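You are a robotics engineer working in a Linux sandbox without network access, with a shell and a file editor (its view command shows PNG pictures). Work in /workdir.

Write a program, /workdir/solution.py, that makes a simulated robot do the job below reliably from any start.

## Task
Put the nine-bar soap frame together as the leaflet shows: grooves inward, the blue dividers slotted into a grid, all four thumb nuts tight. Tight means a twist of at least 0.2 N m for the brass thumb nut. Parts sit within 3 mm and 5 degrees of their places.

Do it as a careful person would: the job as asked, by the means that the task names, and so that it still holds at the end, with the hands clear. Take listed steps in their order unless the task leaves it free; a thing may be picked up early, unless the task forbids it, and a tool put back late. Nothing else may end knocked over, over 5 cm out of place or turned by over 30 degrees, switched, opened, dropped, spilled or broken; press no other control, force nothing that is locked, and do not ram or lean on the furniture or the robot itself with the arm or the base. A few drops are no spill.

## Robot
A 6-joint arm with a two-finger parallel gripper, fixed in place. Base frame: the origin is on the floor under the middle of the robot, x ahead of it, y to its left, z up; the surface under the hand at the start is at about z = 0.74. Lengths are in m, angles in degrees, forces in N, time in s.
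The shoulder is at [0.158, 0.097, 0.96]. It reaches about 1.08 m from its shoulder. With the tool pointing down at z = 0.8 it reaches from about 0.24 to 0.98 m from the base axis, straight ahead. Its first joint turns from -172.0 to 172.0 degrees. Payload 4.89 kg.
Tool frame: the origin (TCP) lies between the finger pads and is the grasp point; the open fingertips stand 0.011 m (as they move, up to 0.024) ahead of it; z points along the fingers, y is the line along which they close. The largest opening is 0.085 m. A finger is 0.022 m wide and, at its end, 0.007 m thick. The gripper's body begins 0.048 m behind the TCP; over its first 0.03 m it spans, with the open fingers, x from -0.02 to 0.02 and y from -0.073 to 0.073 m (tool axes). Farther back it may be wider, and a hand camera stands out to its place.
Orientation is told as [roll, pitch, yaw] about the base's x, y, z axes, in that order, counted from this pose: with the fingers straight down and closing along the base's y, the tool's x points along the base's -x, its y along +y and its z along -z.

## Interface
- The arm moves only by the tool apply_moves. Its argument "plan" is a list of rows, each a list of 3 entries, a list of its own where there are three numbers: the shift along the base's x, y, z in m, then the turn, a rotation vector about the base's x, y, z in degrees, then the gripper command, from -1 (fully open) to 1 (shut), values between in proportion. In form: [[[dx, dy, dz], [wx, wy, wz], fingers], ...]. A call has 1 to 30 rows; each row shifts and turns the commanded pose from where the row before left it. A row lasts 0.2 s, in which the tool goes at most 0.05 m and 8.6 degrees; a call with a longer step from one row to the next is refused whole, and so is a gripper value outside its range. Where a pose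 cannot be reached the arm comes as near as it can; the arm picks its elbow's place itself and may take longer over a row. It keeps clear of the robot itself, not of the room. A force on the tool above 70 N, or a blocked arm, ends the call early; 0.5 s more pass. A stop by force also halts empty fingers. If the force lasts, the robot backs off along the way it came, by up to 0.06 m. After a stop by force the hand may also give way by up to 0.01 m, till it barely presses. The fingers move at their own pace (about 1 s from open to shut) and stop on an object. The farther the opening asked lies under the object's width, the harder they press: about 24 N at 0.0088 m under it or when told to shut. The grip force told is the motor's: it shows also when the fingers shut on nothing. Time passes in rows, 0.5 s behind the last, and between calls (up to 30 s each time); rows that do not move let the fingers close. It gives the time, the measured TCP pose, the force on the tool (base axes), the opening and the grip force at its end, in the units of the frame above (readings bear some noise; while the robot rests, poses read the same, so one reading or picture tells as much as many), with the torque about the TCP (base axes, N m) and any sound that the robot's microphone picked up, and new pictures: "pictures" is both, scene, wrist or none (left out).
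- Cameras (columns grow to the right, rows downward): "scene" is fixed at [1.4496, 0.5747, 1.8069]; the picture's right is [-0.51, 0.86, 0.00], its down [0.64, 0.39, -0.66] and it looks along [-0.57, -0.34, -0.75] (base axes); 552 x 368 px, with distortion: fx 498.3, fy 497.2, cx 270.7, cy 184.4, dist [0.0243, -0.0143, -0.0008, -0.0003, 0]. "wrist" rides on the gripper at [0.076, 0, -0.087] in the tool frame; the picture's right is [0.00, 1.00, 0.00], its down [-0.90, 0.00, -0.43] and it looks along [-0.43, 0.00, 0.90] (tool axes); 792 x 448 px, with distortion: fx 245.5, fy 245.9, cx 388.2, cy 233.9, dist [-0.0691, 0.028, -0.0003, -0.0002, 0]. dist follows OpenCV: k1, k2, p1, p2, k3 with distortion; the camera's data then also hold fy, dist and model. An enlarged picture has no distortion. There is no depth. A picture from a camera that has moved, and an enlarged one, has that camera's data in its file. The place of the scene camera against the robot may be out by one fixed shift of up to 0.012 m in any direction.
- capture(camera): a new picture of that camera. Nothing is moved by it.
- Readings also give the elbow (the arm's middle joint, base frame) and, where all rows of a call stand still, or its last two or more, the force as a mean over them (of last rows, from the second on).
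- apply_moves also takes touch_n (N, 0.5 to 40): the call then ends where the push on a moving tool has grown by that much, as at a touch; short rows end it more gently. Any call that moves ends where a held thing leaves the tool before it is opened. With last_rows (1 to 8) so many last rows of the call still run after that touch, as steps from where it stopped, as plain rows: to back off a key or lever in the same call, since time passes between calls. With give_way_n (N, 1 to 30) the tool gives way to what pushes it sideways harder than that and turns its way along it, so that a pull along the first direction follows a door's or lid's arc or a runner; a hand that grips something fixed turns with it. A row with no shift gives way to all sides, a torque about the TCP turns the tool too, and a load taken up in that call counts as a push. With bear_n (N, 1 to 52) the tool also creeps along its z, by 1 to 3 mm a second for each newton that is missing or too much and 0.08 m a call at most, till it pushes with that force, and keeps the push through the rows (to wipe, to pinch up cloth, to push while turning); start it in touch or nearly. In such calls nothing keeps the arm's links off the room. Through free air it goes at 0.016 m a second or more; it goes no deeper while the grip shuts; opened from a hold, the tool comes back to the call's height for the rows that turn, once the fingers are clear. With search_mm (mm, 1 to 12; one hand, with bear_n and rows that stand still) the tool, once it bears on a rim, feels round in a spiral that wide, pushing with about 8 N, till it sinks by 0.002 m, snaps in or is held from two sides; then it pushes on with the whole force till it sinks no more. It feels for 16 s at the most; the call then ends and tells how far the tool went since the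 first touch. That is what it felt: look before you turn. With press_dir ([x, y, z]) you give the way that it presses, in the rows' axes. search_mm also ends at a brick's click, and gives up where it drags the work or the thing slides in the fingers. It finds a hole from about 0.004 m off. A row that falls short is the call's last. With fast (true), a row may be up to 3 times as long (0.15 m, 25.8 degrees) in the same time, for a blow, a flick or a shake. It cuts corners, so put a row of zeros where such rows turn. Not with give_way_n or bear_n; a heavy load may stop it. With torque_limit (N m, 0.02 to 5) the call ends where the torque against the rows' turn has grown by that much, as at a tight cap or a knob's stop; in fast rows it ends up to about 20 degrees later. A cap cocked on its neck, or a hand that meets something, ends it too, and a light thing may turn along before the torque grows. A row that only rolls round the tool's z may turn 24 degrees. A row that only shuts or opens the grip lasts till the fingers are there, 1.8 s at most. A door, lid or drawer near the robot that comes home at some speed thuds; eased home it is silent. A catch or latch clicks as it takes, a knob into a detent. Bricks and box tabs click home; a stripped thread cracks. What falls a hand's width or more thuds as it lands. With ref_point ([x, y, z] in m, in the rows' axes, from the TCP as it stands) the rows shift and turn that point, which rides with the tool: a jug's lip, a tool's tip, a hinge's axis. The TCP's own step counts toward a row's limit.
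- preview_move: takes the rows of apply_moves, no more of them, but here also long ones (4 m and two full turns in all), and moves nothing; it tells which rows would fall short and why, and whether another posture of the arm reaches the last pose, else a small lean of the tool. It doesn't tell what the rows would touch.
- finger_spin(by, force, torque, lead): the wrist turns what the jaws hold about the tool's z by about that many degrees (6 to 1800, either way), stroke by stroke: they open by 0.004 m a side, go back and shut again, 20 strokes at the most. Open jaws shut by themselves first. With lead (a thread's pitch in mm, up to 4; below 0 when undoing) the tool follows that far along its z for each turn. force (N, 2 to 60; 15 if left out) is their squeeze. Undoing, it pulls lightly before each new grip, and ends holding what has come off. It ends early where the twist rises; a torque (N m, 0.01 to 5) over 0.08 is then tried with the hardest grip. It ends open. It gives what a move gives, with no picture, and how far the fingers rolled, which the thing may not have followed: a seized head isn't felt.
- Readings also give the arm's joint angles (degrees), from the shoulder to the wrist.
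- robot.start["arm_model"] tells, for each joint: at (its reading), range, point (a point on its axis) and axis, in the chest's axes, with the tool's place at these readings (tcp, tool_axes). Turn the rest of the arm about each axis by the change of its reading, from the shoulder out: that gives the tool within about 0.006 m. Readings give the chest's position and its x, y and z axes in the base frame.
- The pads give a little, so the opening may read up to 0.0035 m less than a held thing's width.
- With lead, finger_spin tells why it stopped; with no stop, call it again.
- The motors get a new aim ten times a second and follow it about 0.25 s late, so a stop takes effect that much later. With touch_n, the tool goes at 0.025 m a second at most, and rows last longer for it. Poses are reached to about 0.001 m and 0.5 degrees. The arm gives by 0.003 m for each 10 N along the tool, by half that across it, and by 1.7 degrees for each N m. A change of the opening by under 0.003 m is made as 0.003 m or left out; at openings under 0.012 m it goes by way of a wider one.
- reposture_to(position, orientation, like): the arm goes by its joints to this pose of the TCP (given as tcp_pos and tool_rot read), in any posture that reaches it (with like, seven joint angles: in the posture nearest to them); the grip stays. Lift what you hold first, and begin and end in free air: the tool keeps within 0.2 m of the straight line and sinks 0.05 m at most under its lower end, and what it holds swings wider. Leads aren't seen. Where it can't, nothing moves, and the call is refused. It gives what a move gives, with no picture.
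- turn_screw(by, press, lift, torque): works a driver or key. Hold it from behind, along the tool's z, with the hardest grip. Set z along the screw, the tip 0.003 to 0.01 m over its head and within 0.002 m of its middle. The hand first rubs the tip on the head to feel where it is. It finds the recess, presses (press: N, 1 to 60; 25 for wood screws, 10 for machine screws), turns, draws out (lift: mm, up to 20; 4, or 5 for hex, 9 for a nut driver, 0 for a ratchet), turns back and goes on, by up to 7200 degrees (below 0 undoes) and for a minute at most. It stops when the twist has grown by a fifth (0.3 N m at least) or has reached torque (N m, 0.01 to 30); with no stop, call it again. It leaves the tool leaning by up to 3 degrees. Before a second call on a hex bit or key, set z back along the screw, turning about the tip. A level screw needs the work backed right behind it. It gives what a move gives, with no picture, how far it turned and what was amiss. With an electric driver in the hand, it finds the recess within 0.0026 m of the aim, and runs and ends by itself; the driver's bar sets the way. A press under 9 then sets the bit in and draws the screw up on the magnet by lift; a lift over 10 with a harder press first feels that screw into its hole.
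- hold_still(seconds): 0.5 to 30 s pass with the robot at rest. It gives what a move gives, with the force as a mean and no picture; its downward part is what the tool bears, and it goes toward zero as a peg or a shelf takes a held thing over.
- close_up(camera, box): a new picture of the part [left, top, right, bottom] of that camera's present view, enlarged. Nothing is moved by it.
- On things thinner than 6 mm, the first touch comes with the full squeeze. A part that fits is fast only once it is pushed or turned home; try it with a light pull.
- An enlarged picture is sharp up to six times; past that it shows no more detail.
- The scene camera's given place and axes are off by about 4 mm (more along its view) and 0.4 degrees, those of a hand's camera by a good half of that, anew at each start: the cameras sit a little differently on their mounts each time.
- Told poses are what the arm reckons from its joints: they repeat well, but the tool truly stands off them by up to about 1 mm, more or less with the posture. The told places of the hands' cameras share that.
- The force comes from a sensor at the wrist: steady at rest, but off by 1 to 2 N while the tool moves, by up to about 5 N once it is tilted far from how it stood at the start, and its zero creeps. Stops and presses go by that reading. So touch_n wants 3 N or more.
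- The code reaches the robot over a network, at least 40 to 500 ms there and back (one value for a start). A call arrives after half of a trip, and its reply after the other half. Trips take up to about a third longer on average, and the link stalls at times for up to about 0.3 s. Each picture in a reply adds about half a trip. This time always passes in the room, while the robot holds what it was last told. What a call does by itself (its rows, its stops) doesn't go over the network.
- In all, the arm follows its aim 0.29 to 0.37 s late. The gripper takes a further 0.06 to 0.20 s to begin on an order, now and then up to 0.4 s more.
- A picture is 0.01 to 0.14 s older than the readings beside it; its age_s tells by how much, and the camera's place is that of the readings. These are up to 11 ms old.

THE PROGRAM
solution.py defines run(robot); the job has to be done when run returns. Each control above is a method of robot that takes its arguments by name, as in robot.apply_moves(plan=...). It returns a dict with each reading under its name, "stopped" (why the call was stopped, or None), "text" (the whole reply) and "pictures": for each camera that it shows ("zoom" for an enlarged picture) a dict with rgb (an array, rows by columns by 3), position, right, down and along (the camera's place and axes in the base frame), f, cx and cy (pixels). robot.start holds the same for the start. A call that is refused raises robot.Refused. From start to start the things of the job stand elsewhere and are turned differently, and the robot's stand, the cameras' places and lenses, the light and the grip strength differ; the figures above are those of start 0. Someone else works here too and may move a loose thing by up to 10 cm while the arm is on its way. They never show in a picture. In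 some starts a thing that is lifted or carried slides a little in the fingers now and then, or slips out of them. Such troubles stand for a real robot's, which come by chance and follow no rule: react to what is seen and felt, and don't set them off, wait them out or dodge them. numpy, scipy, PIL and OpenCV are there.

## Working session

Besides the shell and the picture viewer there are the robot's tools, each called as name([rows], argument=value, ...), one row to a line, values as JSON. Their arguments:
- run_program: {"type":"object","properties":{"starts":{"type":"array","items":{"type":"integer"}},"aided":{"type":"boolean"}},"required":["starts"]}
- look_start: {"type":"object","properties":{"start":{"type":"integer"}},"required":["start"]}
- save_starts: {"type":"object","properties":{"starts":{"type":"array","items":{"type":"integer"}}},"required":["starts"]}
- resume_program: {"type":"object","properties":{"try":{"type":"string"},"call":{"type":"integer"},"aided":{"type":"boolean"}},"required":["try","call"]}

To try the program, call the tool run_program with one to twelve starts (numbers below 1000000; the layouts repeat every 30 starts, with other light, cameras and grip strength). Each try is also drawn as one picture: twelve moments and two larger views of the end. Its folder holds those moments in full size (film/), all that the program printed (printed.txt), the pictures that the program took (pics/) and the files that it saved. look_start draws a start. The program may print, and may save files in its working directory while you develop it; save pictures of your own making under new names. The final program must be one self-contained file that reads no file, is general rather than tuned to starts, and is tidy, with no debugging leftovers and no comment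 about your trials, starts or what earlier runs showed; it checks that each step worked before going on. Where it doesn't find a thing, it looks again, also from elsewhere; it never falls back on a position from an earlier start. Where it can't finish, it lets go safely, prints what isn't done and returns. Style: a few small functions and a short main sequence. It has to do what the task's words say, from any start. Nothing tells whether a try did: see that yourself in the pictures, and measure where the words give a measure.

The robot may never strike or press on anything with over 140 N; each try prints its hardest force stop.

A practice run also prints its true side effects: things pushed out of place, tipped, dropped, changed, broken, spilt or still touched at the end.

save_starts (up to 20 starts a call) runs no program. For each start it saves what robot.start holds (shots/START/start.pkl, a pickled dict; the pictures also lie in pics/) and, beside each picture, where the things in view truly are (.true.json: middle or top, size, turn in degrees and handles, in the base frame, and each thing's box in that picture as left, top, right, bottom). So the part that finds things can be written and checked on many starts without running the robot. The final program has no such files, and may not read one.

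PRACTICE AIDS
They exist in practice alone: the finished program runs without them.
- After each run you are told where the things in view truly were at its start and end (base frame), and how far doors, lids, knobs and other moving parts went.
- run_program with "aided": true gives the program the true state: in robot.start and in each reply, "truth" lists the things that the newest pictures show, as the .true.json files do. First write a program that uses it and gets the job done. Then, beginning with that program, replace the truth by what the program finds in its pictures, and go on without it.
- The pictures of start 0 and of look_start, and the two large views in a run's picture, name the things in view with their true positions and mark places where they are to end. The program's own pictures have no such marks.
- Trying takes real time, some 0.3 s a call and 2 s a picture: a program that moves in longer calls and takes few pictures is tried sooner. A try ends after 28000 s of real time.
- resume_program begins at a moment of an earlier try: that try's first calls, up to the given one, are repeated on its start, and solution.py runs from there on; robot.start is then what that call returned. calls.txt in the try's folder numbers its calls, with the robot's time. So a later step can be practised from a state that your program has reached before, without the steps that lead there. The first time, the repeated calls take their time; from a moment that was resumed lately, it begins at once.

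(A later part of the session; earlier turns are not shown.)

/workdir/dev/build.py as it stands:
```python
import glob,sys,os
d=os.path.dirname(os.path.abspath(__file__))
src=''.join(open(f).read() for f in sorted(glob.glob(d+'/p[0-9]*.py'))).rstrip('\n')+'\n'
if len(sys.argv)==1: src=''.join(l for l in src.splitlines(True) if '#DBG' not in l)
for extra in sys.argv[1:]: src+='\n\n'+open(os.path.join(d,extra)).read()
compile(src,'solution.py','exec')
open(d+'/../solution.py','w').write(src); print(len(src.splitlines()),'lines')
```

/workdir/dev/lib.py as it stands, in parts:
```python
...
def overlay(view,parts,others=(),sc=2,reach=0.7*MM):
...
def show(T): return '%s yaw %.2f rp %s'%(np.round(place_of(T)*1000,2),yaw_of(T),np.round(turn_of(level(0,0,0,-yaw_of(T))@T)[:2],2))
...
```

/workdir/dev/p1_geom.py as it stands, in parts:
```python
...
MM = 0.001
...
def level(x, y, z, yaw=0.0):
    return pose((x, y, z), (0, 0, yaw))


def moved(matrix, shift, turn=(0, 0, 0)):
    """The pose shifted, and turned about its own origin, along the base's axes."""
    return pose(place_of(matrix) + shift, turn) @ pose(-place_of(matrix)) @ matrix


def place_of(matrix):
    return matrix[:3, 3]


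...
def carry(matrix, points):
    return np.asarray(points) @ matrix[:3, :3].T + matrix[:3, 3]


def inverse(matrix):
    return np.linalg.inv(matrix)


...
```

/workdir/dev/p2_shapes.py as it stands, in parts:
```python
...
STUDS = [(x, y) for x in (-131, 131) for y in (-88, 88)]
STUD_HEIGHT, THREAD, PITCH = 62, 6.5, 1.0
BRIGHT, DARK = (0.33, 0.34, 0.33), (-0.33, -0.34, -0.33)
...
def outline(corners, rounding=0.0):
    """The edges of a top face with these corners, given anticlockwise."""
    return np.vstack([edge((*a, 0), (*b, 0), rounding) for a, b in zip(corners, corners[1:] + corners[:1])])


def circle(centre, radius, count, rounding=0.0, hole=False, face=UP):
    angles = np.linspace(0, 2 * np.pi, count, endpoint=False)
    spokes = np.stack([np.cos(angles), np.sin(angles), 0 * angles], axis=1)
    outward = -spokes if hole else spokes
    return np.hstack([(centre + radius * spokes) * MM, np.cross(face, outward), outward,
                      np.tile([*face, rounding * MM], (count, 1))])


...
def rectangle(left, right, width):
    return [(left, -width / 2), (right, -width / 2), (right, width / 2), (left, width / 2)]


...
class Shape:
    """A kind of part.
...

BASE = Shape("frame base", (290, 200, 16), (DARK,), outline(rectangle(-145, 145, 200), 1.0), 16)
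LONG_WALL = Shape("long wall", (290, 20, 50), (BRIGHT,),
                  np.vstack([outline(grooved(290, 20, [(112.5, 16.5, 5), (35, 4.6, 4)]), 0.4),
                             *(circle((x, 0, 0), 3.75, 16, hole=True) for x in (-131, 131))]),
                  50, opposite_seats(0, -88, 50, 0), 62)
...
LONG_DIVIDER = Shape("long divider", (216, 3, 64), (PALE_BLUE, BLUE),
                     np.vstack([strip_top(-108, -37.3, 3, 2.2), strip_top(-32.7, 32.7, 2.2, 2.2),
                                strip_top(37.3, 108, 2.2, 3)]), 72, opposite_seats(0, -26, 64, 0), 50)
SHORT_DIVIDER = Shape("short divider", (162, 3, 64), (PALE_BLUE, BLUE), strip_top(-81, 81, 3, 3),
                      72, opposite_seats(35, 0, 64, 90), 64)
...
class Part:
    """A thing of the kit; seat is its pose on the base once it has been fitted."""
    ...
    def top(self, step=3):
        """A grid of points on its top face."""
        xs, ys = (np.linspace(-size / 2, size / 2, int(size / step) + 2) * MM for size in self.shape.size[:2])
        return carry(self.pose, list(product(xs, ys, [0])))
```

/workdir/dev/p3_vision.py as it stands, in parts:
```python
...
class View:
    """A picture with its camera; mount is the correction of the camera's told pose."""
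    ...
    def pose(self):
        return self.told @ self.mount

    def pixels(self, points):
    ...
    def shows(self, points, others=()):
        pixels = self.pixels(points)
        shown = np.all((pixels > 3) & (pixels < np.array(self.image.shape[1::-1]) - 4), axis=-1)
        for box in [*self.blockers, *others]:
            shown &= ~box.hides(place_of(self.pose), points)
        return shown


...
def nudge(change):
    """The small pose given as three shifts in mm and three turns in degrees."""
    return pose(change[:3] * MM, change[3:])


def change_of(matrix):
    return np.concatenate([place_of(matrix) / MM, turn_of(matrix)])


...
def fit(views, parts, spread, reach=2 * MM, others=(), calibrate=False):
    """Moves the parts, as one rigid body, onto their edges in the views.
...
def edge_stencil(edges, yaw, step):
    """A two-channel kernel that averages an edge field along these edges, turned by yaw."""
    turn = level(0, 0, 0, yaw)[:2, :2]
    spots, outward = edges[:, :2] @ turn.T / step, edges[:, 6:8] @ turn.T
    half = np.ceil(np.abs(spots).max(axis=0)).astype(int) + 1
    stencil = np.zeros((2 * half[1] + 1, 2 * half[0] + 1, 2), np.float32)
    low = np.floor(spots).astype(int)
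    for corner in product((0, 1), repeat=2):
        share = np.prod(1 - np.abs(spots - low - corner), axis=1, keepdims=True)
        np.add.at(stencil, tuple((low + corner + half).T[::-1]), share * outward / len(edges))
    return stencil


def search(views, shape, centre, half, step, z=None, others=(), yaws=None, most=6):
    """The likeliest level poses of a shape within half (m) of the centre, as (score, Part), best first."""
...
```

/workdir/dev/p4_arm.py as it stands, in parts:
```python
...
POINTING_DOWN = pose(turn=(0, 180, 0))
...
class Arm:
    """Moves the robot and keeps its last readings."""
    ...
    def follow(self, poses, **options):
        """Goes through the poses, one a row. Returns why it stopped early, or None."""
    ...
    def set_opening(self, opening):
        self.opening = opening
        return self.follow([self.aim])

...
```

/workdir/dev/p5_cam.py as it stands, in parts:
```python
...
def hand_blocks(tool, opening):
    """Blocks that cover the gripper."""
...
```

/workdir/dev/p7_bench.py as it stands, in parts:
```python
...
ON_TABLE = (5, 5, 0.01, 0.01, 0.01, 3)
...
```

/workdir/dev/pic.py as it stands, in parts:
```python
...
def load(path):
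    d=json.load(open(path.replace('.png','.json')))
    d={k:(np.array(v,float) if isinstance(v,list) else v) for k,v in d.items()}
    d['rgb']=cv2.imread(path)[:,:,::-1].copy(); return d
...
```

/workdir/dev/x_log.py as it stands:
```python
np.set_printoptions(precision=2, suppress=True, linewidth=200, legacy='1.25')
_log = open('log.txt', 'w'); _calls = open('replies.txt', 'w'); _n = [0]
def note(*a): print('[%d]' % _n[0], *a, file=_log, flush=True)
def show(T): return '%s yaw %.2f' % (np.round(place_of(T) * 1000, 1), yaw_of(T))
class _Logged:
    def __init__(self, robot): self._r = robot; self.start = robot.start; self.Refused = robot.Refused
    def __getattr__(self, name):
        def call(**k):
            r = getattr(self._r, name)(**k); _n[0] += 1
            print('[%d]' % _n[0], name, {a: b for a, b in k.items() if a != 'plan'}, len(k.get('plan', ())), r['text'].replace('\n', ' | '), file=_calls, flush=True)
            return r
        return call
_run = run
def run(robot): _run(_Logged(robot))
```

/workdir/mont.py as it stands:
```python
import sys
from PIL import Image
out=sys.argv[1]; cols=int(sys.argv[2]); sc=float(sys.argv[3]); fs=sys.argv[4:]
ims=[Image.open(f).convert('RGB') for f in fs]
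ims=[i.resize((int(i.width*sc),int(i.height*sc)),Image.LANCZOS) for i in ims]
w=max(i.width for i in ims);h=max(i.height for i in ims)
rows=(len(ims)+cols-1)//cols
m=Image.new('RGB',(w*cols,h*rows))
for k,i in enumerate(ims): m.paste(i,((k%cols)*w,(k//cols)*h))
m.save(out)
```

View /workdir/pics/m.png

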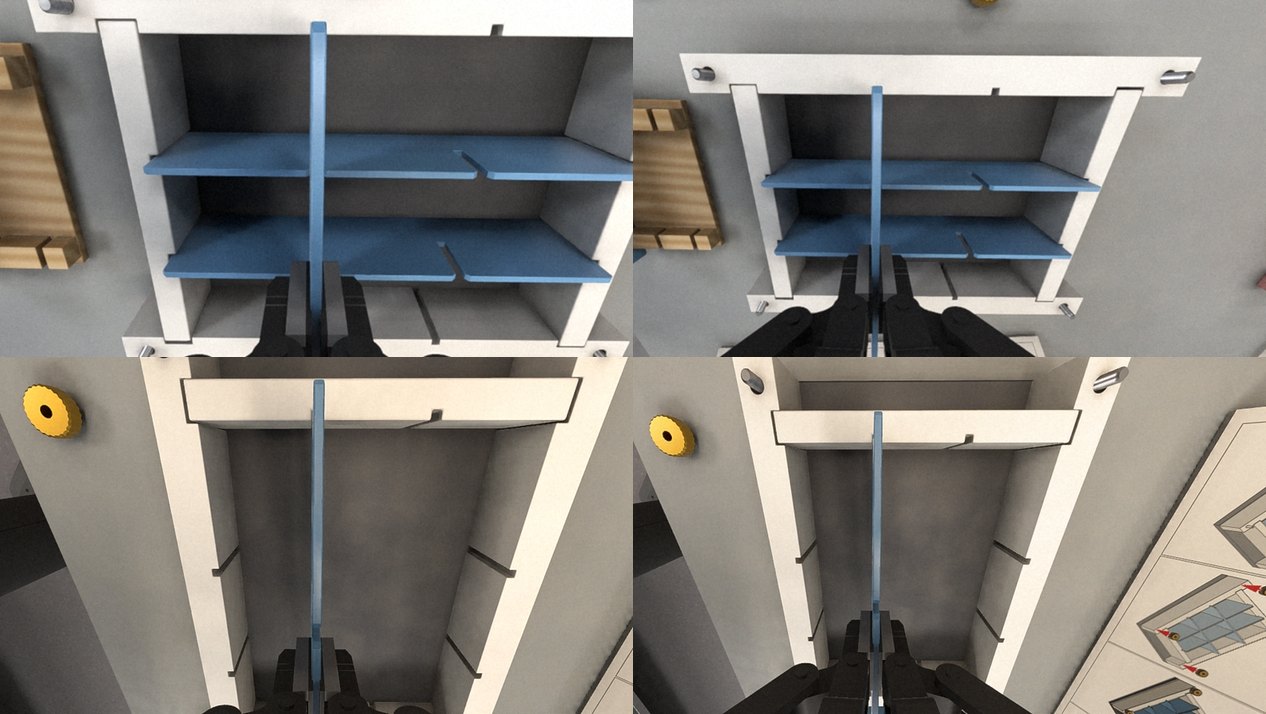

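```bash
cd /workdir; for r in 020_start0 020_start16; do tail -1 runs/$r/replies.txt | cut -c1-200; done; grep -E "^\[(165|184|195|206)\]" runs/020_start16/log.txt | cut -c1-130;  grep -E "^\[(217|238|260)\]" runs/020_start0/log.txt | cut -c1-130; grep -E "^\[(16[0-2]|178|179|18[0-2])\]" runs/020_start16/replies.txt | cut -c1-230
```

```text
[271] apply_moves {} 16 time_s: 562.7 | tcp_pos: [0.6585, 0.0712, 0.8849] | tool_rot: [-0.6, -0.1, -92.9] | ft_force: [-0.7, 0.1, -0.8] | mean force: [-1.01, 0.32, -0.6] | wrist_torque: [-0.01, -0.09,
[223] apply_moves {} 11 time_s: 433.8 | tcp_pos: [0.4936, -0.4123, 0.8759] | tool_rot: [-0.8, -1.6, -138.1] | ft_force: [-0.1, -0.4, -0.5] | mean force: [0.12, -0.29, -0.41] | wrist_torque: [0.05, 0.0
[165] frame 0.9 [-0.09 -0.81  0.55  0.    0.01  0.03]
[165]     long wall [-0.01 -0.07  0.02] [ 0.   -0.09  0.04 -0.09]
[165]     long wall [-0.15 -0.01  0.01] [ 0.32  0.24 -0.86  0.02]
[165]     end wall [0. 0. 0.] [ 0.39 -0.2  -0.39 -0.25]
[165]     end wall [ 0.13 -0.07 -0.03] [-0.03 -0.33 -0.32  0.08]
[184] frame 0.87 [-0.47  0.23 -0.19  0.   -0.   -0.06]
[184]     long wall [-0.16 -0.09  0.1 ] [-0.16 -0.18  0.04  0.01]
[184]     long wall [-0.1   0.03  0.02] [ 0.22  0.26 -0.86  0.03]
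[184]     end wall [-0. -0. -0.] [ 0.39 -0.2  -0.39 -0.25]
[184]     end wall [-0.04  0.09 -0.1 ] [-0.07 -0.24 -0.32 -0.02]
[195] frame 0.92 [ 0.01 -0.21  0.13  0.   -0.01  0.02]
[195]     long wall [-0.06 -0.01  0.01] [-0.22 -0.19  0.03  0.02]
[195]     long wall [0.   0.   0.01] [ 0.22  0.26 -0.85  0.04]
[195]     end wall [ 0. -0.  0.] [ 0.39 -0.2  -0.39 -0.25]
[195]     end wall [-0.11  0.05 -0.01] [-0.18 -0.19 -0.33 -0.03]
[206] frame 0.92 [ 0.06  0.09  0.11  0.   -0.   -0.  ]
[206]     long wall [-0.05 -0.02  0.  ] [-0.27 -0.22  0.02  0.03]
[206]     long wall [ 0.02 -0.02 -0.01] [ 0.24  0.25 -0.85  0.03]
[206]     end wall [-0.  0. -0.] [ 0.39 -0.2  -0.39 -0.25]
[206]     end wall [ 0.07  0.03 -0.01] [-0.11 -0.16 -0.34 -0.04]
[217] frame 0.84 [-0.31 -0.07  0.5   0.   -0.01  0.08]
[217]     long wall [-0.15 -0.05 -0.04] [ 0.98 -0.07  0.05  0.25]
[217]     long wall [ 0.02  0.02 -0.01] [-0.33 -0.5   0.18 -0.01]
[217]     end wall [-0.08  0.04 -0.04] [-0.76  0.26 -0.26  0.15]
[217]     end wall [ 0.24 -0.06 -0.07] [ 0.18 -0.59  0.55  0.31]
[217]     long divider [ 0.01 -0.02  0.02] [-1.6  -0.14 -0.05 -0.29]
[217]     long divider [ 0.01 -0.01  0.11] [ 0.58  0.28 -0.13 -0.09]
[238] frame 0.7 [-0.08 -0.01 -0.24  0.   -0.01  0.03]
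[238]     long wall [ 0.02  0.04 -0.01] [ 1.   -0.03  0.05  0.23]
[238]     long wall [ 0.04 -0.01 -0.01] [-0.29 -0.51  0.17 -0.01]
[238]     end wall [-0.01  0.   -0.02] [-0.77  0.26 -0.27  0.13]
[238]     end wall [ 0.05  0.01 -0.02] [ 0.23 -0.58  0.55  0.3 ]
[238]     long divider [0.58 0.01 0.  ] [-1.02 -0.14 -0.05 -0.29]
[238]     long divider [ 0.12 -0.08  0.04] [ 0.69  0.2  -0.12 -0.04]
[260] frame 0.85 [ 0.22 -0.01  0.16  0.01 -0.    0.01]
[260]     long wall [ 0.04  0.   -0.01] [ 1.01 -0.01  0.05  0.21]
[260]     long wall [ 0.23  0.   -0.02] [-0.02 -0.53  0.14 -0.05]
[260]     end wall [-0.02  0.06 -0.01] [-0.81  0.36 -0.28  0.11]
[260]     end wall [ 0.04 -0.03  0.13] [ 0.23 -0.59  0.53  0.41]
[260]     long divider [ 0.07 -0.    0.  ] [-0.83 -0.08 -0.04 -0.21]
[260]     long divider [ 0.05 -0.03  0.01] [ 0.8   0.09 -0.11  0.03]
[160] apply_moves {} 1 time_s: 326.9 | tcp_pos: [0.3064, -0.5548, 0.8038] | tool_rot: [0.0, -0.1, -48.4] | ft_force: [-0.1, 0.1, 0.4] | mean force: [0.0, 0.07, 0.41] | wrist_torque: [0.0, 0.0, 0.01] | grip_width: 0.0028 | gripper_
[161] apply_moves {} 9 time_s: 329.4 | tcp_pos: [0.3064, -0.5545, 0.8687] | tool_rot: [0.0, -0.1, -48.4] | ft_force: [0.2, -0.5, -0.7] | mean force: [-0.05, -0.27, -0.55] | wrist_torque: [0.08, 0.05, -0.02] | grip_width: 0.0028 | 
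[162] close_up {'camera': 'wrist', 'box': [329, 37, 461, 322]} 0 1.53 times; it has an f, cx and cy of its own
[178] apply_moves {} 4 time_s: 353.7 | tcp_pos: [0.494, -0.4115, 0.8695] | tool_rot: [-0.3, -2.1, -138.1] | ft_force: [0.0, -0.3, -0.3] | mean force: [0.08, -0.3, -0.39] | wrist_torque: [0.04, -0.01, 0.0] | grip_width: 0.0028 | gr
[179] apply_moves {'touch_n': 4} 12 time_s: 356.8 | tcp_pos: [0.494, -0.4114, 0.8605] | tool_rot: [-0.3, -2.1, -138.1] | ft_force: [0.0, -0.4, 0.2] | mean force: [0.02, -0.25, 0.1] | wrist_torque: [0.06, 0.0, 0.01] | grip_width: 0
[180] apply_moves {'touch_n': 8} 19 time_s: 360.0 | tcp_pos: [0.4948, -0.4105, 0.8353] | tool_rot: [-0.3, -2.2, -138.1] | ft_force: [2.3, 1.2, 0.7] | wrist_torque: [0.0, 0.08, 0.04] | grip_width: 0.0028 | gripper_force: 17.5 | joi
[181] apply_moves {'touch_n': 5} 24 time_s: 361.6 | tcp_pos: [0.4948, -0.4105, 0.8343] | tool_rot: [-0.3, -2.2, -138.0] | ft_force: [2.5, 1.1, 0.5] | wrist_torque: [0.04, 0.07, 0.04] | grip_width: 0.0028 | gripper_force: 16.2 | jo
[182] apply_moves {} 11 time_s: 364.5 | tcp_pos: [0.4934, -0.4115, 0.8739] | tool_rot: [-0.3, -2.1, -138.1] | ft_force: [-0.1, 0.0, -0.8] | mean force: [0.04, -0.22, -0.6] | wrist_torque: [-0.01, -0.01, -0.02] | grip_width: 0.0028
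```

```bash
cd /workdir; python3 mont.py pics/m.png 2 1.0 runs/020_start0/film/$(ls runs/020_start0/film | tail -1) runs/020_start16/film/$(ls runs/020_start16/film | tail -1); ls runs/020_start0/film; ls runs/020_start16/pics | tail -30 | tr '\n' ' '
```

```text
00_0s.png
01_22s.png
02_70s.png
03_95s.png
04_130s.png
05_169s.png
06_203s.png
07_256s.png
08_323s.png
09_404s.png
10_477s.png
11_563s.png
155_zoom.json 155_zoom.png 158_zoom.json 158_zoom.png 159_zoom.json 159_zoom.png 179_zoom.json 179_zoom.png 181_zoom.json 181_zoom.png 183_zoom.json 183_zoom.png 192_zoom.json 192_zoom.png 194_zoom.json 194_zoom.png 195_zoom.json 195_zoom.png 214_zoom.json 214_zoom.png 215_zoom.json 215_zoom.png 226_zoom.json 226_zoom.png 227_zoom.json 227_zoom.png 238_zoom.json 238_zoom.png 239_zoom.json 239_zoom.png 
```

```bash
cd /workdir; cat dev/lib.py; ls runs/020_start2/pics | head -20 | tr '\n' ' '; cat dev/t5.py | head -30
```

```text
import glob,os
_d=os.path.dirname(os.path.abspath(__file__))
exec(''.join(open(f).read() for f in sorted(glob.glob(_d+'/p[0-9]*.py'))))
from pic import load,save,rect,ax
def overlay(view,parts,others=(),sc=2,reach=0.7*MM):
    im=cv2.resize(view.image.astype(np.uint8),None,fx=sc,fy=sc,interpolation=cv2.INTER_CUBIC)
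    for p in parts:
        oth=[*others,*(o.box() for o in parts if o is not p)]
        _,px,_=seen_edges(view,p,oth)
        if len(px)==0: continue
        m,w,*_=edge_equations(view,p,oth,reach)
        for q,ww in zip(px,w):
            cv2.circle(im,tuple(np.round(((q+.5)*sc-.5)*16).astype(int)),20,(0,255,0) if ww>.2 else (255,0,0),-1,cv2.LINE_AA,4)
    return im
def show(T): return '%s yaw %.2f rp %s'%(np.round(place_of(T)*1000,2),yaw_of(T),np.round(turn_of(level(0,0,0,-yaw_of(T))@T)[:2],2))
def rectv(v,T,axes,xr,yr,ppm,grid=5):
    xs=np.arange(xr[0],xr[1],1/ppm); ys=np.arange(yr[0],yr[1],1/ppm)
    P=carry(T,xs[None,:,None]*np.array(axes[0])/1000+ys[:,None,None]*np.array(axes[1])/1000)
    uv=v.pixels(P).astype(np.float32)
    im=cv2.remap(v.image.astype(np.uint8),uv[...,0],uv[...,1],cv2.INTER_CUBIC)
    for x in range(int(np.ceil(xr[0]/grid))*grid,int(xr[1]),grid):
        u=int(round((x-xr[0])*ppm)); cv2.line(im,(u,0),(u,8),(255,0,0),1); cv2.putText(im,str(x),(u-8,20),0,.35,(255,0,0),1)
    for y in range(int(np.ceil(yr[0]/grid))*grid,int(yr[1]),grid):
        u=int(round((y-yr[0])*ppm)); cv2.line(im,(0,u),(8,u),(255,0,0),1); cv2.putText(im,str(y),(10,u+4),0,.35,(255,0,0),1)
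    return im
np.set_printoptions(precision=2,suppress=True,linewidth=200)
def note(*a): print(*a)
000_scene.json 000_scene.png 000_wrist.json 000_wrist.png 002_scene.json 002_scene.png 004_zoom.json 004_zoom.png 007_zoom.json 007_zoom.png 009_zoom.json 009_zoom.png 012_zoom.json 012_zoom.png 014_zoom.json 014_zoom.png 017_zoom.json 017_zoom.png 019_zoom.json 019_zoom.png import sys,glob,time,pickle; sys.path.insert(0,'..')
from lib import *; from truthlib import *
from multiprocessing import Pool
SEAT=np.eye(4); SEAT[:3,:3]=Rotation.from_matrix(np.array([[0,1,0],[-.9,0,-.43],[-.43,0,.9]]).T).as_matrix(); SEAT[:3,3]=(.076,0,-.087)
NAMES={'long wall':LONG_WALL,'end wall':END_WALL,'long divider strip':LONG_DIVIDER,'short divider strip':SHORT_DIVIDER,'brass thumb nut':NUT}
def views(s):
    vs=[View(load(f)) for f in sorted(glob.glob(f'../runs/008_start{s}/pics/*zoom.png'))]
    for v in vs: v.blockers=hand_blocks(v.told@inverse(SEAT),.03)
    return vs
def job(s):
    out=[]; vs=views(s); th=things(s); T=[t for t in th if t['name']=='frame base'][0]
    t0=time.time()
    f=search([vs[0]],BASE,np.array(T['centre'])+(.02,-.02,0),.06,3*MM,yaws=T['yaw']+np.arange(-10,10,1.))
    b=f[0][1]; out.append('start %d search %.2f %s'%(s,f[0][0],show(b.pose)))
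    fit([vs[0]],[b],[5,5,1e-3,1e-3,1e-3,2],reach=4*MM)
    sc=fit(vs,[b],[5,5,1e-3,1e-3,1e-3,2],reach=8*MM,calibrate=True)
    sc=fit(vs,[b],[5,5,1e-3,1e-3,1e-3,2],reach=2*MM,calibrate=True)
    out.append(' cal %.2f %s mount %s truth %s %.1fs'%(sc,show(b.pose),change_of(vs[0].mount),(T['centre'],T['yaw']),time.time()-t0))
    res=[]
    for v in vs:
        c=Part(BASE,b.pose.copy()); sc=fit([v],[c],[5,5,5,.001,.001,2]); res.append(change_of(inverse(b.pose)@c.pose)[[0,1,2,5]])
    out.append('  '+' '.join(str(r) for r in res))
    pickle.dump((vs[0].mount,b.pose),open(f'/tmp/cal{s}.pkl','wb'))
    return '\n'.join(out)
if __name__=='__main__':
    for o in Pool(2).map(job,range(10)): print(o)
```

```bash
cd /workdir/dev; cat >> lib.py <<'E'
SEAT=np.eye(4); SEAT[:3,:3]=Rotation.from_matrix(np.array([[0,1,0],[-.9,0,-.43],[-.43,0,.9]]).T).as_matrix(); SEAT[:3,3]=(.076,0,-.087)
def runviews(run,nums,opening=.03):
    fs=sorted(glob.glob(_d+f'/../runs/{run}/pics/*zoom.png'))
    vs=[View(load(fs[k])) for k in nums]
    for v in vs: v.blockers=hand_blocks(v.told@inverse(SEAT),opening)
    return vs
def savem(ims,path='/workdir/pics/m.png',cols=2):
    h=max(i.shape[0] for i in ims); w=max(i.shape[1] for i in ims); rows=-(-len(ims)//cols)
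    out=np.zeros((rows*h,cols*w,3),np.uint8)
    for k,i in enumerate(ims): out[k//cols*h:k//cols*h+i.shape[0],k%cols*w:k%cols*w+i.shape[1]]=i
    cv2.imwrite(path,out[...,::-1])
E
cat > t1.py <<'E'
from lib import *
vs=runviews('020_start2',range(1,7))
b=Part(BASE,level(.7283,.042,.756,.36))
fit(vs,[b],ON_TABLE,8*MM,calibrate=True); fit(vs,[b],ON_TABLE,calibrate=True)
print(show(b.pose),change_of(vs[0].mount))
savem([overlay(v,[b],sc=1,reach=.5*MM) for v in vs[2:]])
E
python3 t1.py
```

```text
[729.14  41.9  756.  ] yaw 0.28 rp [ 0. -0.] [-0.32 -0.94 -3.47 -0.18 -0.05 -0.09]
```

View /workdir/pics/m.png

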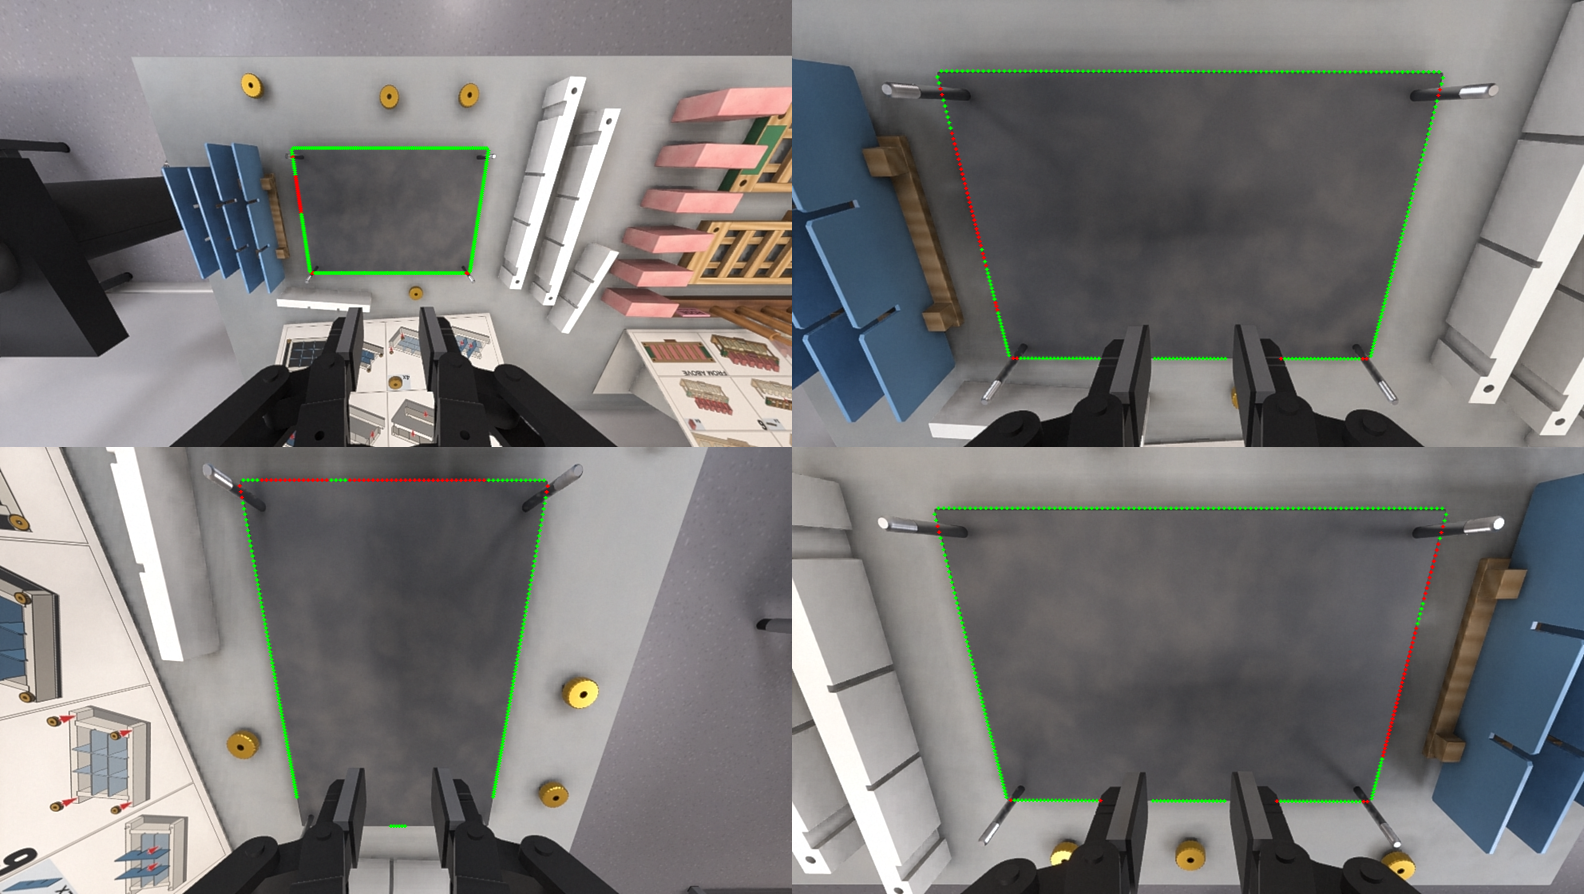

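```bash
cd /workdir/dev; cat > t1.py <<'E'
from lib import *
vs=runviews('020_start2',range(1,7))
b=Part(BASE,level(.7283,.042,.756,.36))
fit(vs,[b],ON_TABLE,8*MM,calibrate=True); fit(vs,[b],ON_TABLE,calibrate=True)
np.set_printoptions(precision=0,linewidth=250)
xs=np.arange(-4,4.1,.5)
for k in (3,4,5):
  v=vs[k]
  for name,f in (('near',lambda x,y:(-145-x,y,0)),('far',lambda x,y:(145+x,y,0)),('+y',lambda x,y:(y,100+x,0)),('-y',lambda x,y:(y,-100-x,0))):
    for y0 in (20,):
        P=carry(b.pose,np.array([[f(x,y) for y in np.arange(y0,y0+25,.5)] for x in xs])*MM)
        if not v.shows(P[8]).all(): continue
        uv=v.pixels(P); g=map_coordinates(v.image.mean(-1),uv.T[::-1],order=1).T
        print(k,name,g.mean(1),'sd %.1f'%g[0].std())
ims=[]
for k in (3,4,5):
    for x,y in STUDS:
        uv=vs[k].pixels(carry(b.pose,np.array([x,y,55])*MM)).astype(int)
        if 30<uv[0]<760 and 30<uv[1]<417: ims.append(cv2.resize(vs[k].image[uv[1]-30:uv[1]+30,uv[0]-30:uv[0]+30].astype(np.uint8),None,fx=4,fy=4,interpolation=cv2.INTER_CUBIC))
savem(ims,cols=5)
E
python3 t1.py
```

```text
3 near [74. 75. 75. 75. 75. 71. 63. 57. 56. 57. 57. 58. 60. 61. 62. 63. 64.] sd 1.2
3 far [ 90.  90.  90.  91.  90.  82.  87. 114. 134. 136. 136. 137. 139. 141. 143. 145. 147.] sd 1.9
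3 +y [ 85.  85.  85.  85.  85.  82.  71.  63.  98. 111. 112. 116. 118. 120. 123. 124. 126.] sd 2.6
4 near [75. 75. 75. 76. 77. 77. 74. 61. 52. 52. 53. 55. 58. 61. 62. 63. 65.] sd 0.7
4 +y [ 87.  87.  87.  86.  85.  83.  89. 106. 128. 142. 145. 143. 143. 143. 143. 145. 146.] sd 2.9
4 -y [ 93.  93.  93.  93.  91.  87.  90. 104. 122. 132. 134. 133. 133. 134. 135. 136. 138.] sd 4.2
5 near [84. 84. 84. 84. 84. 80. 71. 63. 61. 61. 62. 63. 63. 64. 64. 65. 66.] sd 1.0
5 far [ 91.  91.  91.  91.  90.  86.  88. 111. 137. 145. 144. 144. 146. 148. 150. 153. 155.] sd 1.7
5 -y [ 98.  98.  98.  98.  99.  95.  74.  69. 101. 119. 116. 118. 120. 122. 125. 128. 130.] sd 3.8
```

View /workdir/pics/m.png

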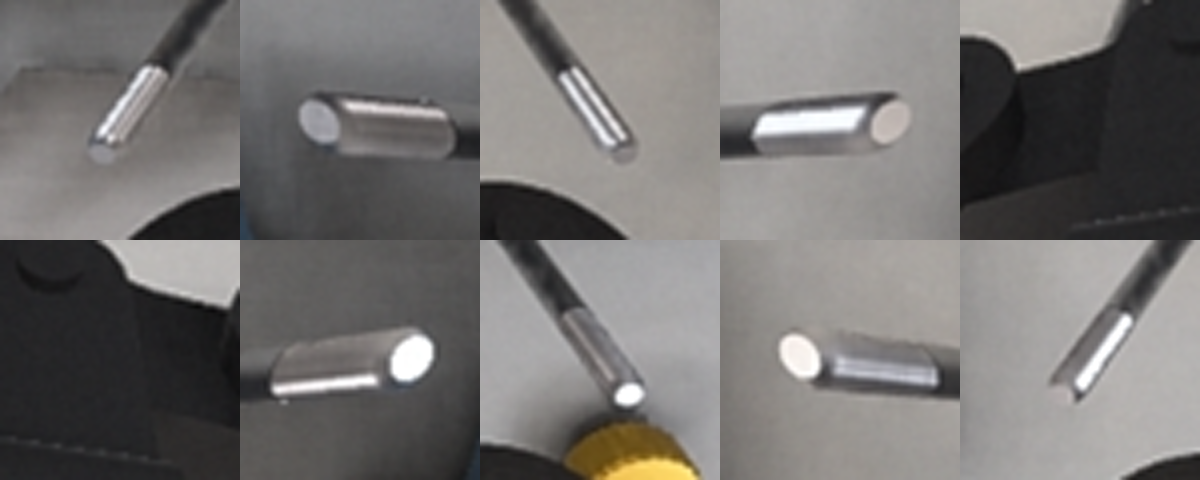

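```bash
cd /workdir/dev; python3 - <<'E'
p='p2_shapes.py'; s=open(p).read()
s=s.replace('''BASE = Shape("frame base", (290, 200, 16), (DARK,), outline(rectangle(-145, 145, 200), 1.0), 16)
''','''BASE = Shape("frame base", (290, 200, 16), (DARK,),
             np.vstack([outline(rectangle(-145, 145, 200), 1.0),
                        *(circle((x, y, STUD_HEIGHT), 2.0, 16, hole=True) for x, y in STUDS)]), 16)
''')
open(p,'w').write(s)
p='p3_vision.py'; s=open(p).read()
s=s.replace('''    turn = level(0, 0, 0, yaw)[:2, :2]
''','''    edges, turn = edges[edges[:, 2] == 0], level(0, 0, 0, yaw)[:2, :2]
''')
open(p,'w').write(s)
E
cat > t1.py <<'E'
from lib import *
import re
from multiprocessing import Pool
def job(run):
    out=[]
    m=re.search(r'calibrated \[.*?\] \[(.*?)\] yaw (\S+)',open(f'../runs/{run}/log.txt').read())
    x,y,_=map(float,m.group(1).split()); yaw=float(m.group(2))
    full=BASE.edges
    for name,edges in (('plain',full[full[:,2]==0]),('tips',full)):
      for dx in (-1.5,1.5):
        S=Shape('b',BASE.size,BASE.colours,edges,16)
        vs=runviews(run,range(1,7))
        b=Part(S,level(x/1000+dx/1000,y/1000,.756,yaw))
        fit(vs,[b],ON_TABLE,8*MM,calibrate=True); fit(vs,[b],ON_TABLE,calibrate=True)
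        out.append('%s %s %s %s'%(run,name,show(b.pose)[:36],change_of(vs[0].mount)))
      res=[]
      for v in vs[3:]:
        c=Part(S,b.pose.copy()); sc=fit([v],[c],[3,3,.5,.02,.02,1]); res.append('%.2f %s'%(sc,change_of(inverse(b.pose)@c.pose)[[0,1,2,5]]))
      out.append('      '+' '.join(res))
      res=[]
      for v in vs[3:]:
        for sx,sy in STUDS:
            T=Shape('t',(4,4,1),(DARK,),circle((0,0,0),2.0,16,hole=True),0); c=Part(T,b.pose@pose((sx*MM,sy*MM,62*MM))); p0=c.pose
            sc=fit([v],[c],[1,1,.01,.01,.01,.01],1.5*MM)
            if sc>.3: res.append('%.1f,%.1f'%tuple(change_of(inverse(p0)@c.pose)[:2]*np.sign([sx,sy])))
      out.append('      tips '+' '.join(res))
    return '\n'.join(out)
for o in Pool(2).map(job,['020_start0','020_start2','020_start3','020_start16','015_start19']): print(o)
E
python3 t1.py
```

```text
020_start0 plain [692.94  69.7  756.  ] yaw 176.68 rp [-1.6  -3.34 -0.43 -0.23 -0.05  0.11]
020_start0 plain [692.94  69.7  756.  ] yaw 176.68 rp [-1.6  -3.34 -0.43 -0.23 -0.05  0.1 ]
      0.89 [-0.07  0.01 -0.12  0.01] 0.89 [-0.07  0.08 -0.19 -0.03] 0.77 [0.1  0.02 0.23 0.  ]
      tips 0.2,0.0 -0.1,0.0 -0.2,-0.1 -0.2,0.0 0.1,0.2 0.1,0.3
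020_start0 tips [692.96  69.69 756.  ] yaw 176.65 rp [-1.62 -3.31 -0.41 -0.23 -0.05  0.13]
020_start0 tips [692.96  69.69 756.  ] yaw 176.65 rp [-1.62 -3.31 -0.41 -0.23 -0.05  0.13]
      0.90 [-0.05 -0.01 -0.1   0.01] 0.88 [-0.08  0.09 -0.19 -0.02] 0.80 [ 0.09  0.02  0.21 -0.  ]
      tips 0.2,0.0 -0.1,0.0 -0.2,-0.1 -0.2,0.0 0.1,0.2 0.1,0.2
020_start2 plain [729.14  41.9  756.  ] yaw 0.28 rp [ [-0.32 -0.94 -3.47 -0.18 -0.05 -0.09]
020_start2 plain [729.14  41.9  756.  ] yaw 0.29 rp [ [-0.32 -0.94 -3.47 -0.18 -0.05 -0.09]
      0.73 [-0.05 -0.04 -0.11  0.02] 0.39 [-0.2  -0.02 -0.15 -0.04] 0.65 [-0.05  0.01 -0.   -0.  ]
      tips -0.0,-0.0 -0.1,-0.0 0.4,-0.1 0.2,-0.1 0.0,0.2 -0.2,0.2
020_start2 tips [729.12  41.88 756.  ] yaw 0.31 rp [ [-0.37 -0.84 -3.45 -0.16 -0.04 -0.11]
020_start2 tips [729.13  41.88 756.  ] yaw 0.31 rp [ [-0.37 -0.84 -3.45 -0.16 -0.04 -0.11]
      0.76 [-0.03 -0.04 -0.11  0.01] 0.45 [-0.24 -0.02 -0.14 -0.04] 0.70 [-0.03  0.01 -0.02 -0.01]
      tips -0.0,-0.1 -0.1,-0.0 0.4,-0.1 0.2,-0.1 -0.0,0.1 -0.2,0.2
020_start3 plain [739.1   48.31 756.  ] yaw 0.16 rp [ [ 1.   -1.06  2.55 -0.26 -0.08 -0.08]
020_start3 plain [739.1   48.31 756.  ] yaw 0.16 rp [ [ 1.   -1.06  2.55 -0.26 -0.08 -0.08]
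      0.73 [-0.02 -0.1  -0.22  0.01] 0.47 [-0.01  0.07 -0.09 -0.02] 0.70 [ 0.06 -0.07  0.07  0.01]
      tips 0.1,-0.1 0.1,-0.0 0.1,-0.0 0.1,0.0 -0.2,0.4 0.0,0.4
020_start3 tips [739.09  48.29 756.  ] yaw 0.16 rp [ [ 1.01 -0.99  2.58 -0.25 -0.08 -0.08]
020_start3 tips [739.09  48.29 756.  ] yaw 0.16 rp [ [ 1.01 -0.99  2.58 -0.25 -0.08 -0.08]
      0.73 [-0.03 -0.09 -0.18  0.  ] 0.55 [-0.04  0.07 -0.08 -0.  ] 0.74 [ 0.09 -0.08  0.03  0.  ]
      tips 0.1,-0.1 0.1,-0.1 0.1,-0.0 0.0,0.0 -0.2,0.3 0.0,0.3
020_start16 plain [ 500.26 -439.36  756.  ] yaw 41.82  [-1.89  0.61 -3.22 -0.12 -0.17 -0.04]
020_start16 plain [ 500.26 -439.36  756.  ] yaw 41.82  [-1.9   0.61 -3.22 -0.12 -0.17 -0.04]
      0.95 [-0.02  0.    0.19  0.01] 0.92 [ 0.01 -0.01 -0.21 -0.02] 0.96 [-0.03 -0.   -0.25  0.01]
      tips -0.1,0.3 -0.0,0.3 0.0,0.1 0.2,-0.4 -0.2,0.0 -0.1,0.0
020_start16 tips [ 500.28 -439.36  756.  ] yaw 41.79  [-1.91  0.75 -3.21 -0.1  -0.18 -0.01]
020_start16 tips [ 500.28 -439.36  756.  ] yaw 41.80  [-1.91  0.75 -3.21 -0.1  -0.18 -0.01]
      0.95 [-0.02  0.01  0.17  0.01] 0.89 [ 0.01  0.01 -0.17 -0.03] 0.97 [-0.03 -0.   -0.22  0.01]
      tips -0.1,0.3 -0.0,0.2 -0.0,0.1 0.2,-0.3 -0.1,-0.0 -0.1,0.0
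015_start19 plain [646.6  276.66 756.  ] yaw 134.81 rp [-0.81 -0.64 -2.17 -0.17  0.04 -0.02]
015_start19 plain [646.6  276.66 756.  ] yaw 134.81 rp [-0.81 -0.64 -2.17 -0.17  0.04 -0.02]
      0.97 [-0.07 -0.01 -0.09 -0.  ] 0.90 [ 0.11  0.05 -0.26 -0.02] 0.96 [-0.03 -0.06 -0.05  0.01]
      tips -0.1,0.2 -0.2,0.2 0.3,-0.3 0.5,-0.4 -0.1,0.1 0.1,0.1
015_start19 tips [646.6  276.67 756.  ] yaw 134.80 rp [-0.79 -0.53 -2.15 -0.15  0.03 -0.02]
015_start19 tips [646.6  276.67 756.  ] yaw 134.80 rp [-0.79 -0.53 -2.15 -0.15  0.03 -0.02]
      0.97 [-0.07 -0.01 -0.1  -0.  ] 0.85 [ 0.12  0.05 -0.26 -0.  ] 0.97 [-0.02 -0.07 -0.03  0.01]
      tips -0.1,0.2 -0.2,0.2 0.2,-0.2 0.4,-0.4 -0.0,0.0 0.1,0.1
```

```bash
cd /workdir; for r in runs/020_*; do echo $r $(stat -c %y $r/pics/000_scene.png | cut -c12-19) $(stat -c %y $(ls $r/pics/*zoom.png | head -1) | cut -c12-19) $(stat -c %y $(ls $r/pics/*zoom.png | tail -1) | cut -c12-19) $(stat -c %y $r/film.png | cut -c12-19); done; nproc
```

```text
runs/020_start0 00:00:00 00:00:00 00:00:00 00:00:00
runs/020_start16 00:00:00 00:00:00 00:00:00 00:00:00
runs/020_start2 00:00:00 00:00:00 00:00:00 00:00:00
runs/020_start3 00:00:00 00:00:00 00:00:00 00:00:00
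2
```

```bash
cd /workdir; cat > dev/x_q.py <<'E'
def run(robot):
    robot=_Logged(robot)
    arm=Arm.__new__(Arm); arm.robot=robot; arm.reply=robot.start; arm.shoulder=np.array([.06,0,.96]); arm.aim=arm.tool; arm.opening=0
    import time
    def tell(tag):
        t0=time.time(); r=robot.capture(camera='wrist')
        th=r['truth'] if isinstance(r['truth'],list) else r['truth']['things']
        t=min(th,key=lambda t:np.linalg.norm(np.subtract(t['centre'],arm.reply['tcp_pos'])))
        print(tag,arm.reply['tcp_pos'],arm.reply['tool_rot'],arm.reply['ft_force'],t['centre'],t['yaw'],t['tilt'],t['foot_top_z'],arm.reply['stopped'],arm.reply['text'].split('1.0]]')[-1][:200])
    tell('start')
    arm.follow([arm.aim]*12,bear_n=8,give_way_n=2); tell('bear8')
    arm.aim=arm.tool
    arm.follow([arm.aim]*12,bear_n=14,give_way_n=2); tell('bear14')
    arm.aim=arm.tool
    arm.set_opening(.012); tell('open')
E
cd dev; python3 build.py x_log.py x_q.py
```

```text
1133 lines
```

resume_program(try="020_start16", call=181, aided=true)

```text
start 16: the program ran to its end; ended at 370 s after 7 calls; force stops 0; side effects: none; picture: runs/021_start16/film.png
truly, at the start (base frame, m): frame base middle [0.501, -0.441, 0.779], turned -138.0 degrees; long wall middle [0.655, -0.262, 0.765], turned 148.0 degrees; end wall middle [0.671, -0.474, 0.765], turned 37.0 degrees; long divider strip middle [0.342, -0.543, 0.78], turned -48.0 degrees; short divider strip middle [0.292, -0.588, 0.78], turned -48.0 degrees; long wall middle [0.73, -0.154, 0.765], turned -46.0 degrees; end wall middle [0.518, -0.643, 0.765], turned -120.0 degrees; long divider strip middle [0.316, -0.566, 0.78], turned -48.0 degrees; short divider strip middle [0.267, -0.61, 0.78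], turned -48.0 degrees; brass thumb nut middle [0.676, -0.174, 0.748], turned 115.0 degrees; brass thumb nut middle [0.464, -0.23, 0.748], turned 129.0 degrees; brass thumb nut middle [0.226, -0.455, 0.748], turned -91.0 degrees; brass thumb nut middle [0.176, -0.527, 0.748], turned -53.0 degrees; rose clay soap bar middle [0.699, -0.022, 0.77], turned -134.0 degrees; rose clay soap bar middle [0.743, -0.063, 0.77], turned -137.0 degrees
truly, at the end (base frame, m): frame base middle [0.501, -0.441, 0.779], turned -138.0 degrees; long wall middle [0.559, -0.507, 0.781], turned 42.0 degrees; end wall middle [0.584, -0.365, 0.781], turned 132.0 degrees; long divider strip middle [0.342, -0.543, 0.78], turned -48.0 degrees; short divider strip middle [0.292, -0.588, 0.78], turned -48.0 degrees; long wall middle [0.441, -0.376, 0.781], turned -138.0 degrees; end wall middle [0.416, -0.517, 0.781], turned -48.0 degrees; long divider strip middle [0.483, -0.422, 0.812], turned -138.0 degrees; short divider strip middle [0.267, -0.61, 0.78], turned -48.0 degrees; brass thumb nut middle [0.676, -0.174, 0.748], turned 115.0 degrees; brass thumb nut middle [0.464, -0.23, 0.748], turned 129.0 degrees; brass thumb nut middle [0.226, -0.455, 0.748], turned -91.0 degrees; brass thumb nut middle [0.176, -0.527, 0.748], turned -53.0 degrees; divider holder middle [0.304, -0.577, 0.752], turned -138.0 degrees; leaflet middle [0.66, -0.74, 0.873], turned -139.0 degrees; rose clay soap bar middle [0.743, -0.063, 0.77], turned -137.0 degrees
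start [0.4948, -0.4104, 0.8341] [-0.3, -2.2, -138.0] [2.5, 1.1, 0.5] [0.483, -0.421, 0.814] -138.0 12 [0.761, 0.867] stopped in row 5: the force on the tool changed by as much as was asked; the commanded pose now lies on the row's line, as far along as the tool got 
stopped in row 5: the force on the tool changed by as much as was asked; the commanded pose now lies on the row's line, as far along as the tool got
bear8 [0.4952, -0.4108, 0.8327] [-0.1, -2.5, -138.2] [0.7, 0.1, 8.1] [0.483, -0.421, 0.813] -138.0 12 [0.759, 0.867] None 
bear14 [0.4944, -0.4114, 0.8309] [-0.1, -2.5, -138.2] [-0.8, 0.6, 11.5] [0.483, -0.422, 0.812] -138.0 14 [0.755, 0.868] None 
open [0.4943, -0.4114, 0.831] [-0.1, -2.6, -138.2] [-0.5, 0.3, 0.0] [0.483, -0.422, 0.812] -138.0 14 [0.756, 0.868] None
```

```bash
cd /workdir
cd dev; cat > t1.py <<'E'
from lib import *
import re,json
def zoomcalls(run):
    return [int(l.split()[0]) for l in open(f'../runs/{run}/calls.txt') if 'close_up' in l]
def tool_at(run,n):
    for l in open(f'../runs/{run}/replies.txt'):
        k=int(l[1:l.index(']')])
        if k>n: break
        m=re.search(r'tcp_pos: (\[.*?\]) \| tool_rot: (\[.*?\])',l)
        if m: p,r=eval(m.group(1)),eval(m.group(2))
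    return pose(p,Rotation.from_euler('xyz',r,degrees=True).as_rotvec(degrees=True))@POINTING_DOWN
def view_at(run,n,opening=.003):
    v=runviews(run,[zoomcalls(run).index(n)],opening)[0]
    m=re.search(r'calibrated .* yaw \S+ \[(.*?)\]',open(f'../runs/{run}/log.txt').read())
    v.mount=nudge(np.array(m.group(1).split(),float)); t=tool_at(run,n)
    v.told=moved(v.told,place_of(t)-place_of(v.told@inverse(SEAT))); v.blockers=hand_blocks(v.told@inverse(SEAT),opening)
    return v,v.told@inverse(SEAT)
if __name__=='__main__':
  ims=[]
  for run in ['020_start0','020_start16','015_start19']:
    shape=None
    for l in open(f'../runs/{run}/log.txt'):
        if ' take ' in l: shape=LONG_DIVIDER if 'long div' in l else SHORT_DIVIDER if 'short div' in l else None
        if ' grip ' in l and shape:
            n=int(l[1:l.index(']')]); v,t=view_at(run,n)
            g=pose((-.015 if shape is LONG_DIVIDER else 0,0,-.008))@POINTING_DOWN
            p=Part(shape,t@g); m=fit([v],[p],(3,1,5,.3,.05,.5),4*MM)
            print(run,n,shape.name,round(m,2),place_of(inverse(t)@p.pose)/MM, change_of(inverse(g)@inverse(t)@p.pose)[3:])
            if n in (158,162,183,214): ims.append(overlay(v,[p],sc=2)[:,500:1100])
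  savem(ims,cols=4)
E
python3 t1.py
```

```text
020_start0 158 long divider 1.0 [-15.36  -0.8   -7.17] [ 0.01  0.   -0.06]
020_start0 160 long divider 1.0 [-15.28  -0.69  -7.14] [0.   0.   0.03]
020_start0 185 long divider 1.0 [-14.78  -0.86  -7.28] [ 0.    0.   -0.06]
020_start0 187 long divider 0.75 [-15.5   -0.74  -4.79] [ 0.01  0.   -0.  ]
020_start0 214 short divider 1.0 [ -0.31  -0.9  -10.16] [0.   0.   0.06]
020_start0 216 short divider 1.0 [-0.36 -0.89 -8.77] [0.   0.   0.06]
020_start0 237 short divider 1.0 [-0.34 -0.97 -9.11] [ 0.    0.   -0.03]
020_start0 250 short divider 1.0 [-0.39 -0.93 -9.18] [0.   0.   0.03]
020_start0 259 short divider 1.0 [-0.39 -0.97 -9.31] [ 0.    0.   -0.03]
020_start16 162 long divider 0.91 [-14.28  -1.13  -7.87] [ 0.01  0.   -0.12]
020_start16 164 long divider 0.84 [-14.3   -1.09  -7.88] [ 0.    0.   -0.07]
020_start16 183 long divider 1.0 [-12.44  -1.17  -1.26] [ 0.   -0.   -0.06]
020_start16 194 long divider 0.94 [-12.03  -1.03   0.31] [ 0. -0. -0.]
020_start16 205 long divider 0.5 [-14.19  -1.55  -9.01] [-0.   -0.   -0.15]
015_start19 123 long divider 1.0 [-14.33   0.86  -7.07] [ 0.   -0.   -0.07]
015_start19 125 long divider 1.0 [-14.46   0.87  -7.89] [-0.   -0.   -0.08]
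015_start19 153 long divider 1.0 [-13.9    0.8   -7.15] [ 0.  -0.  -0.1]
015_start19 155 long divider 1.0 [-13.9    0.9   -7.09] [ 0.    0.   -0.05]
015_start19 177 short divider 1.0 [ 1.35  0.83 -8.28] [ 0.    0.   -0.12]
015_start19 179 short divider 1.0 [ 1.25  0.82 -8.23] [ 0.   0.  -0.1]
015_start19 207 short divider 1.0 [ 0.7   0.84 -8.17] [ 0.   -0.   -0.11]
015_start19 209 short divider 1.0 [ 0.62  0.79 -8.35] [ 0.   -0.   -0.14]
```

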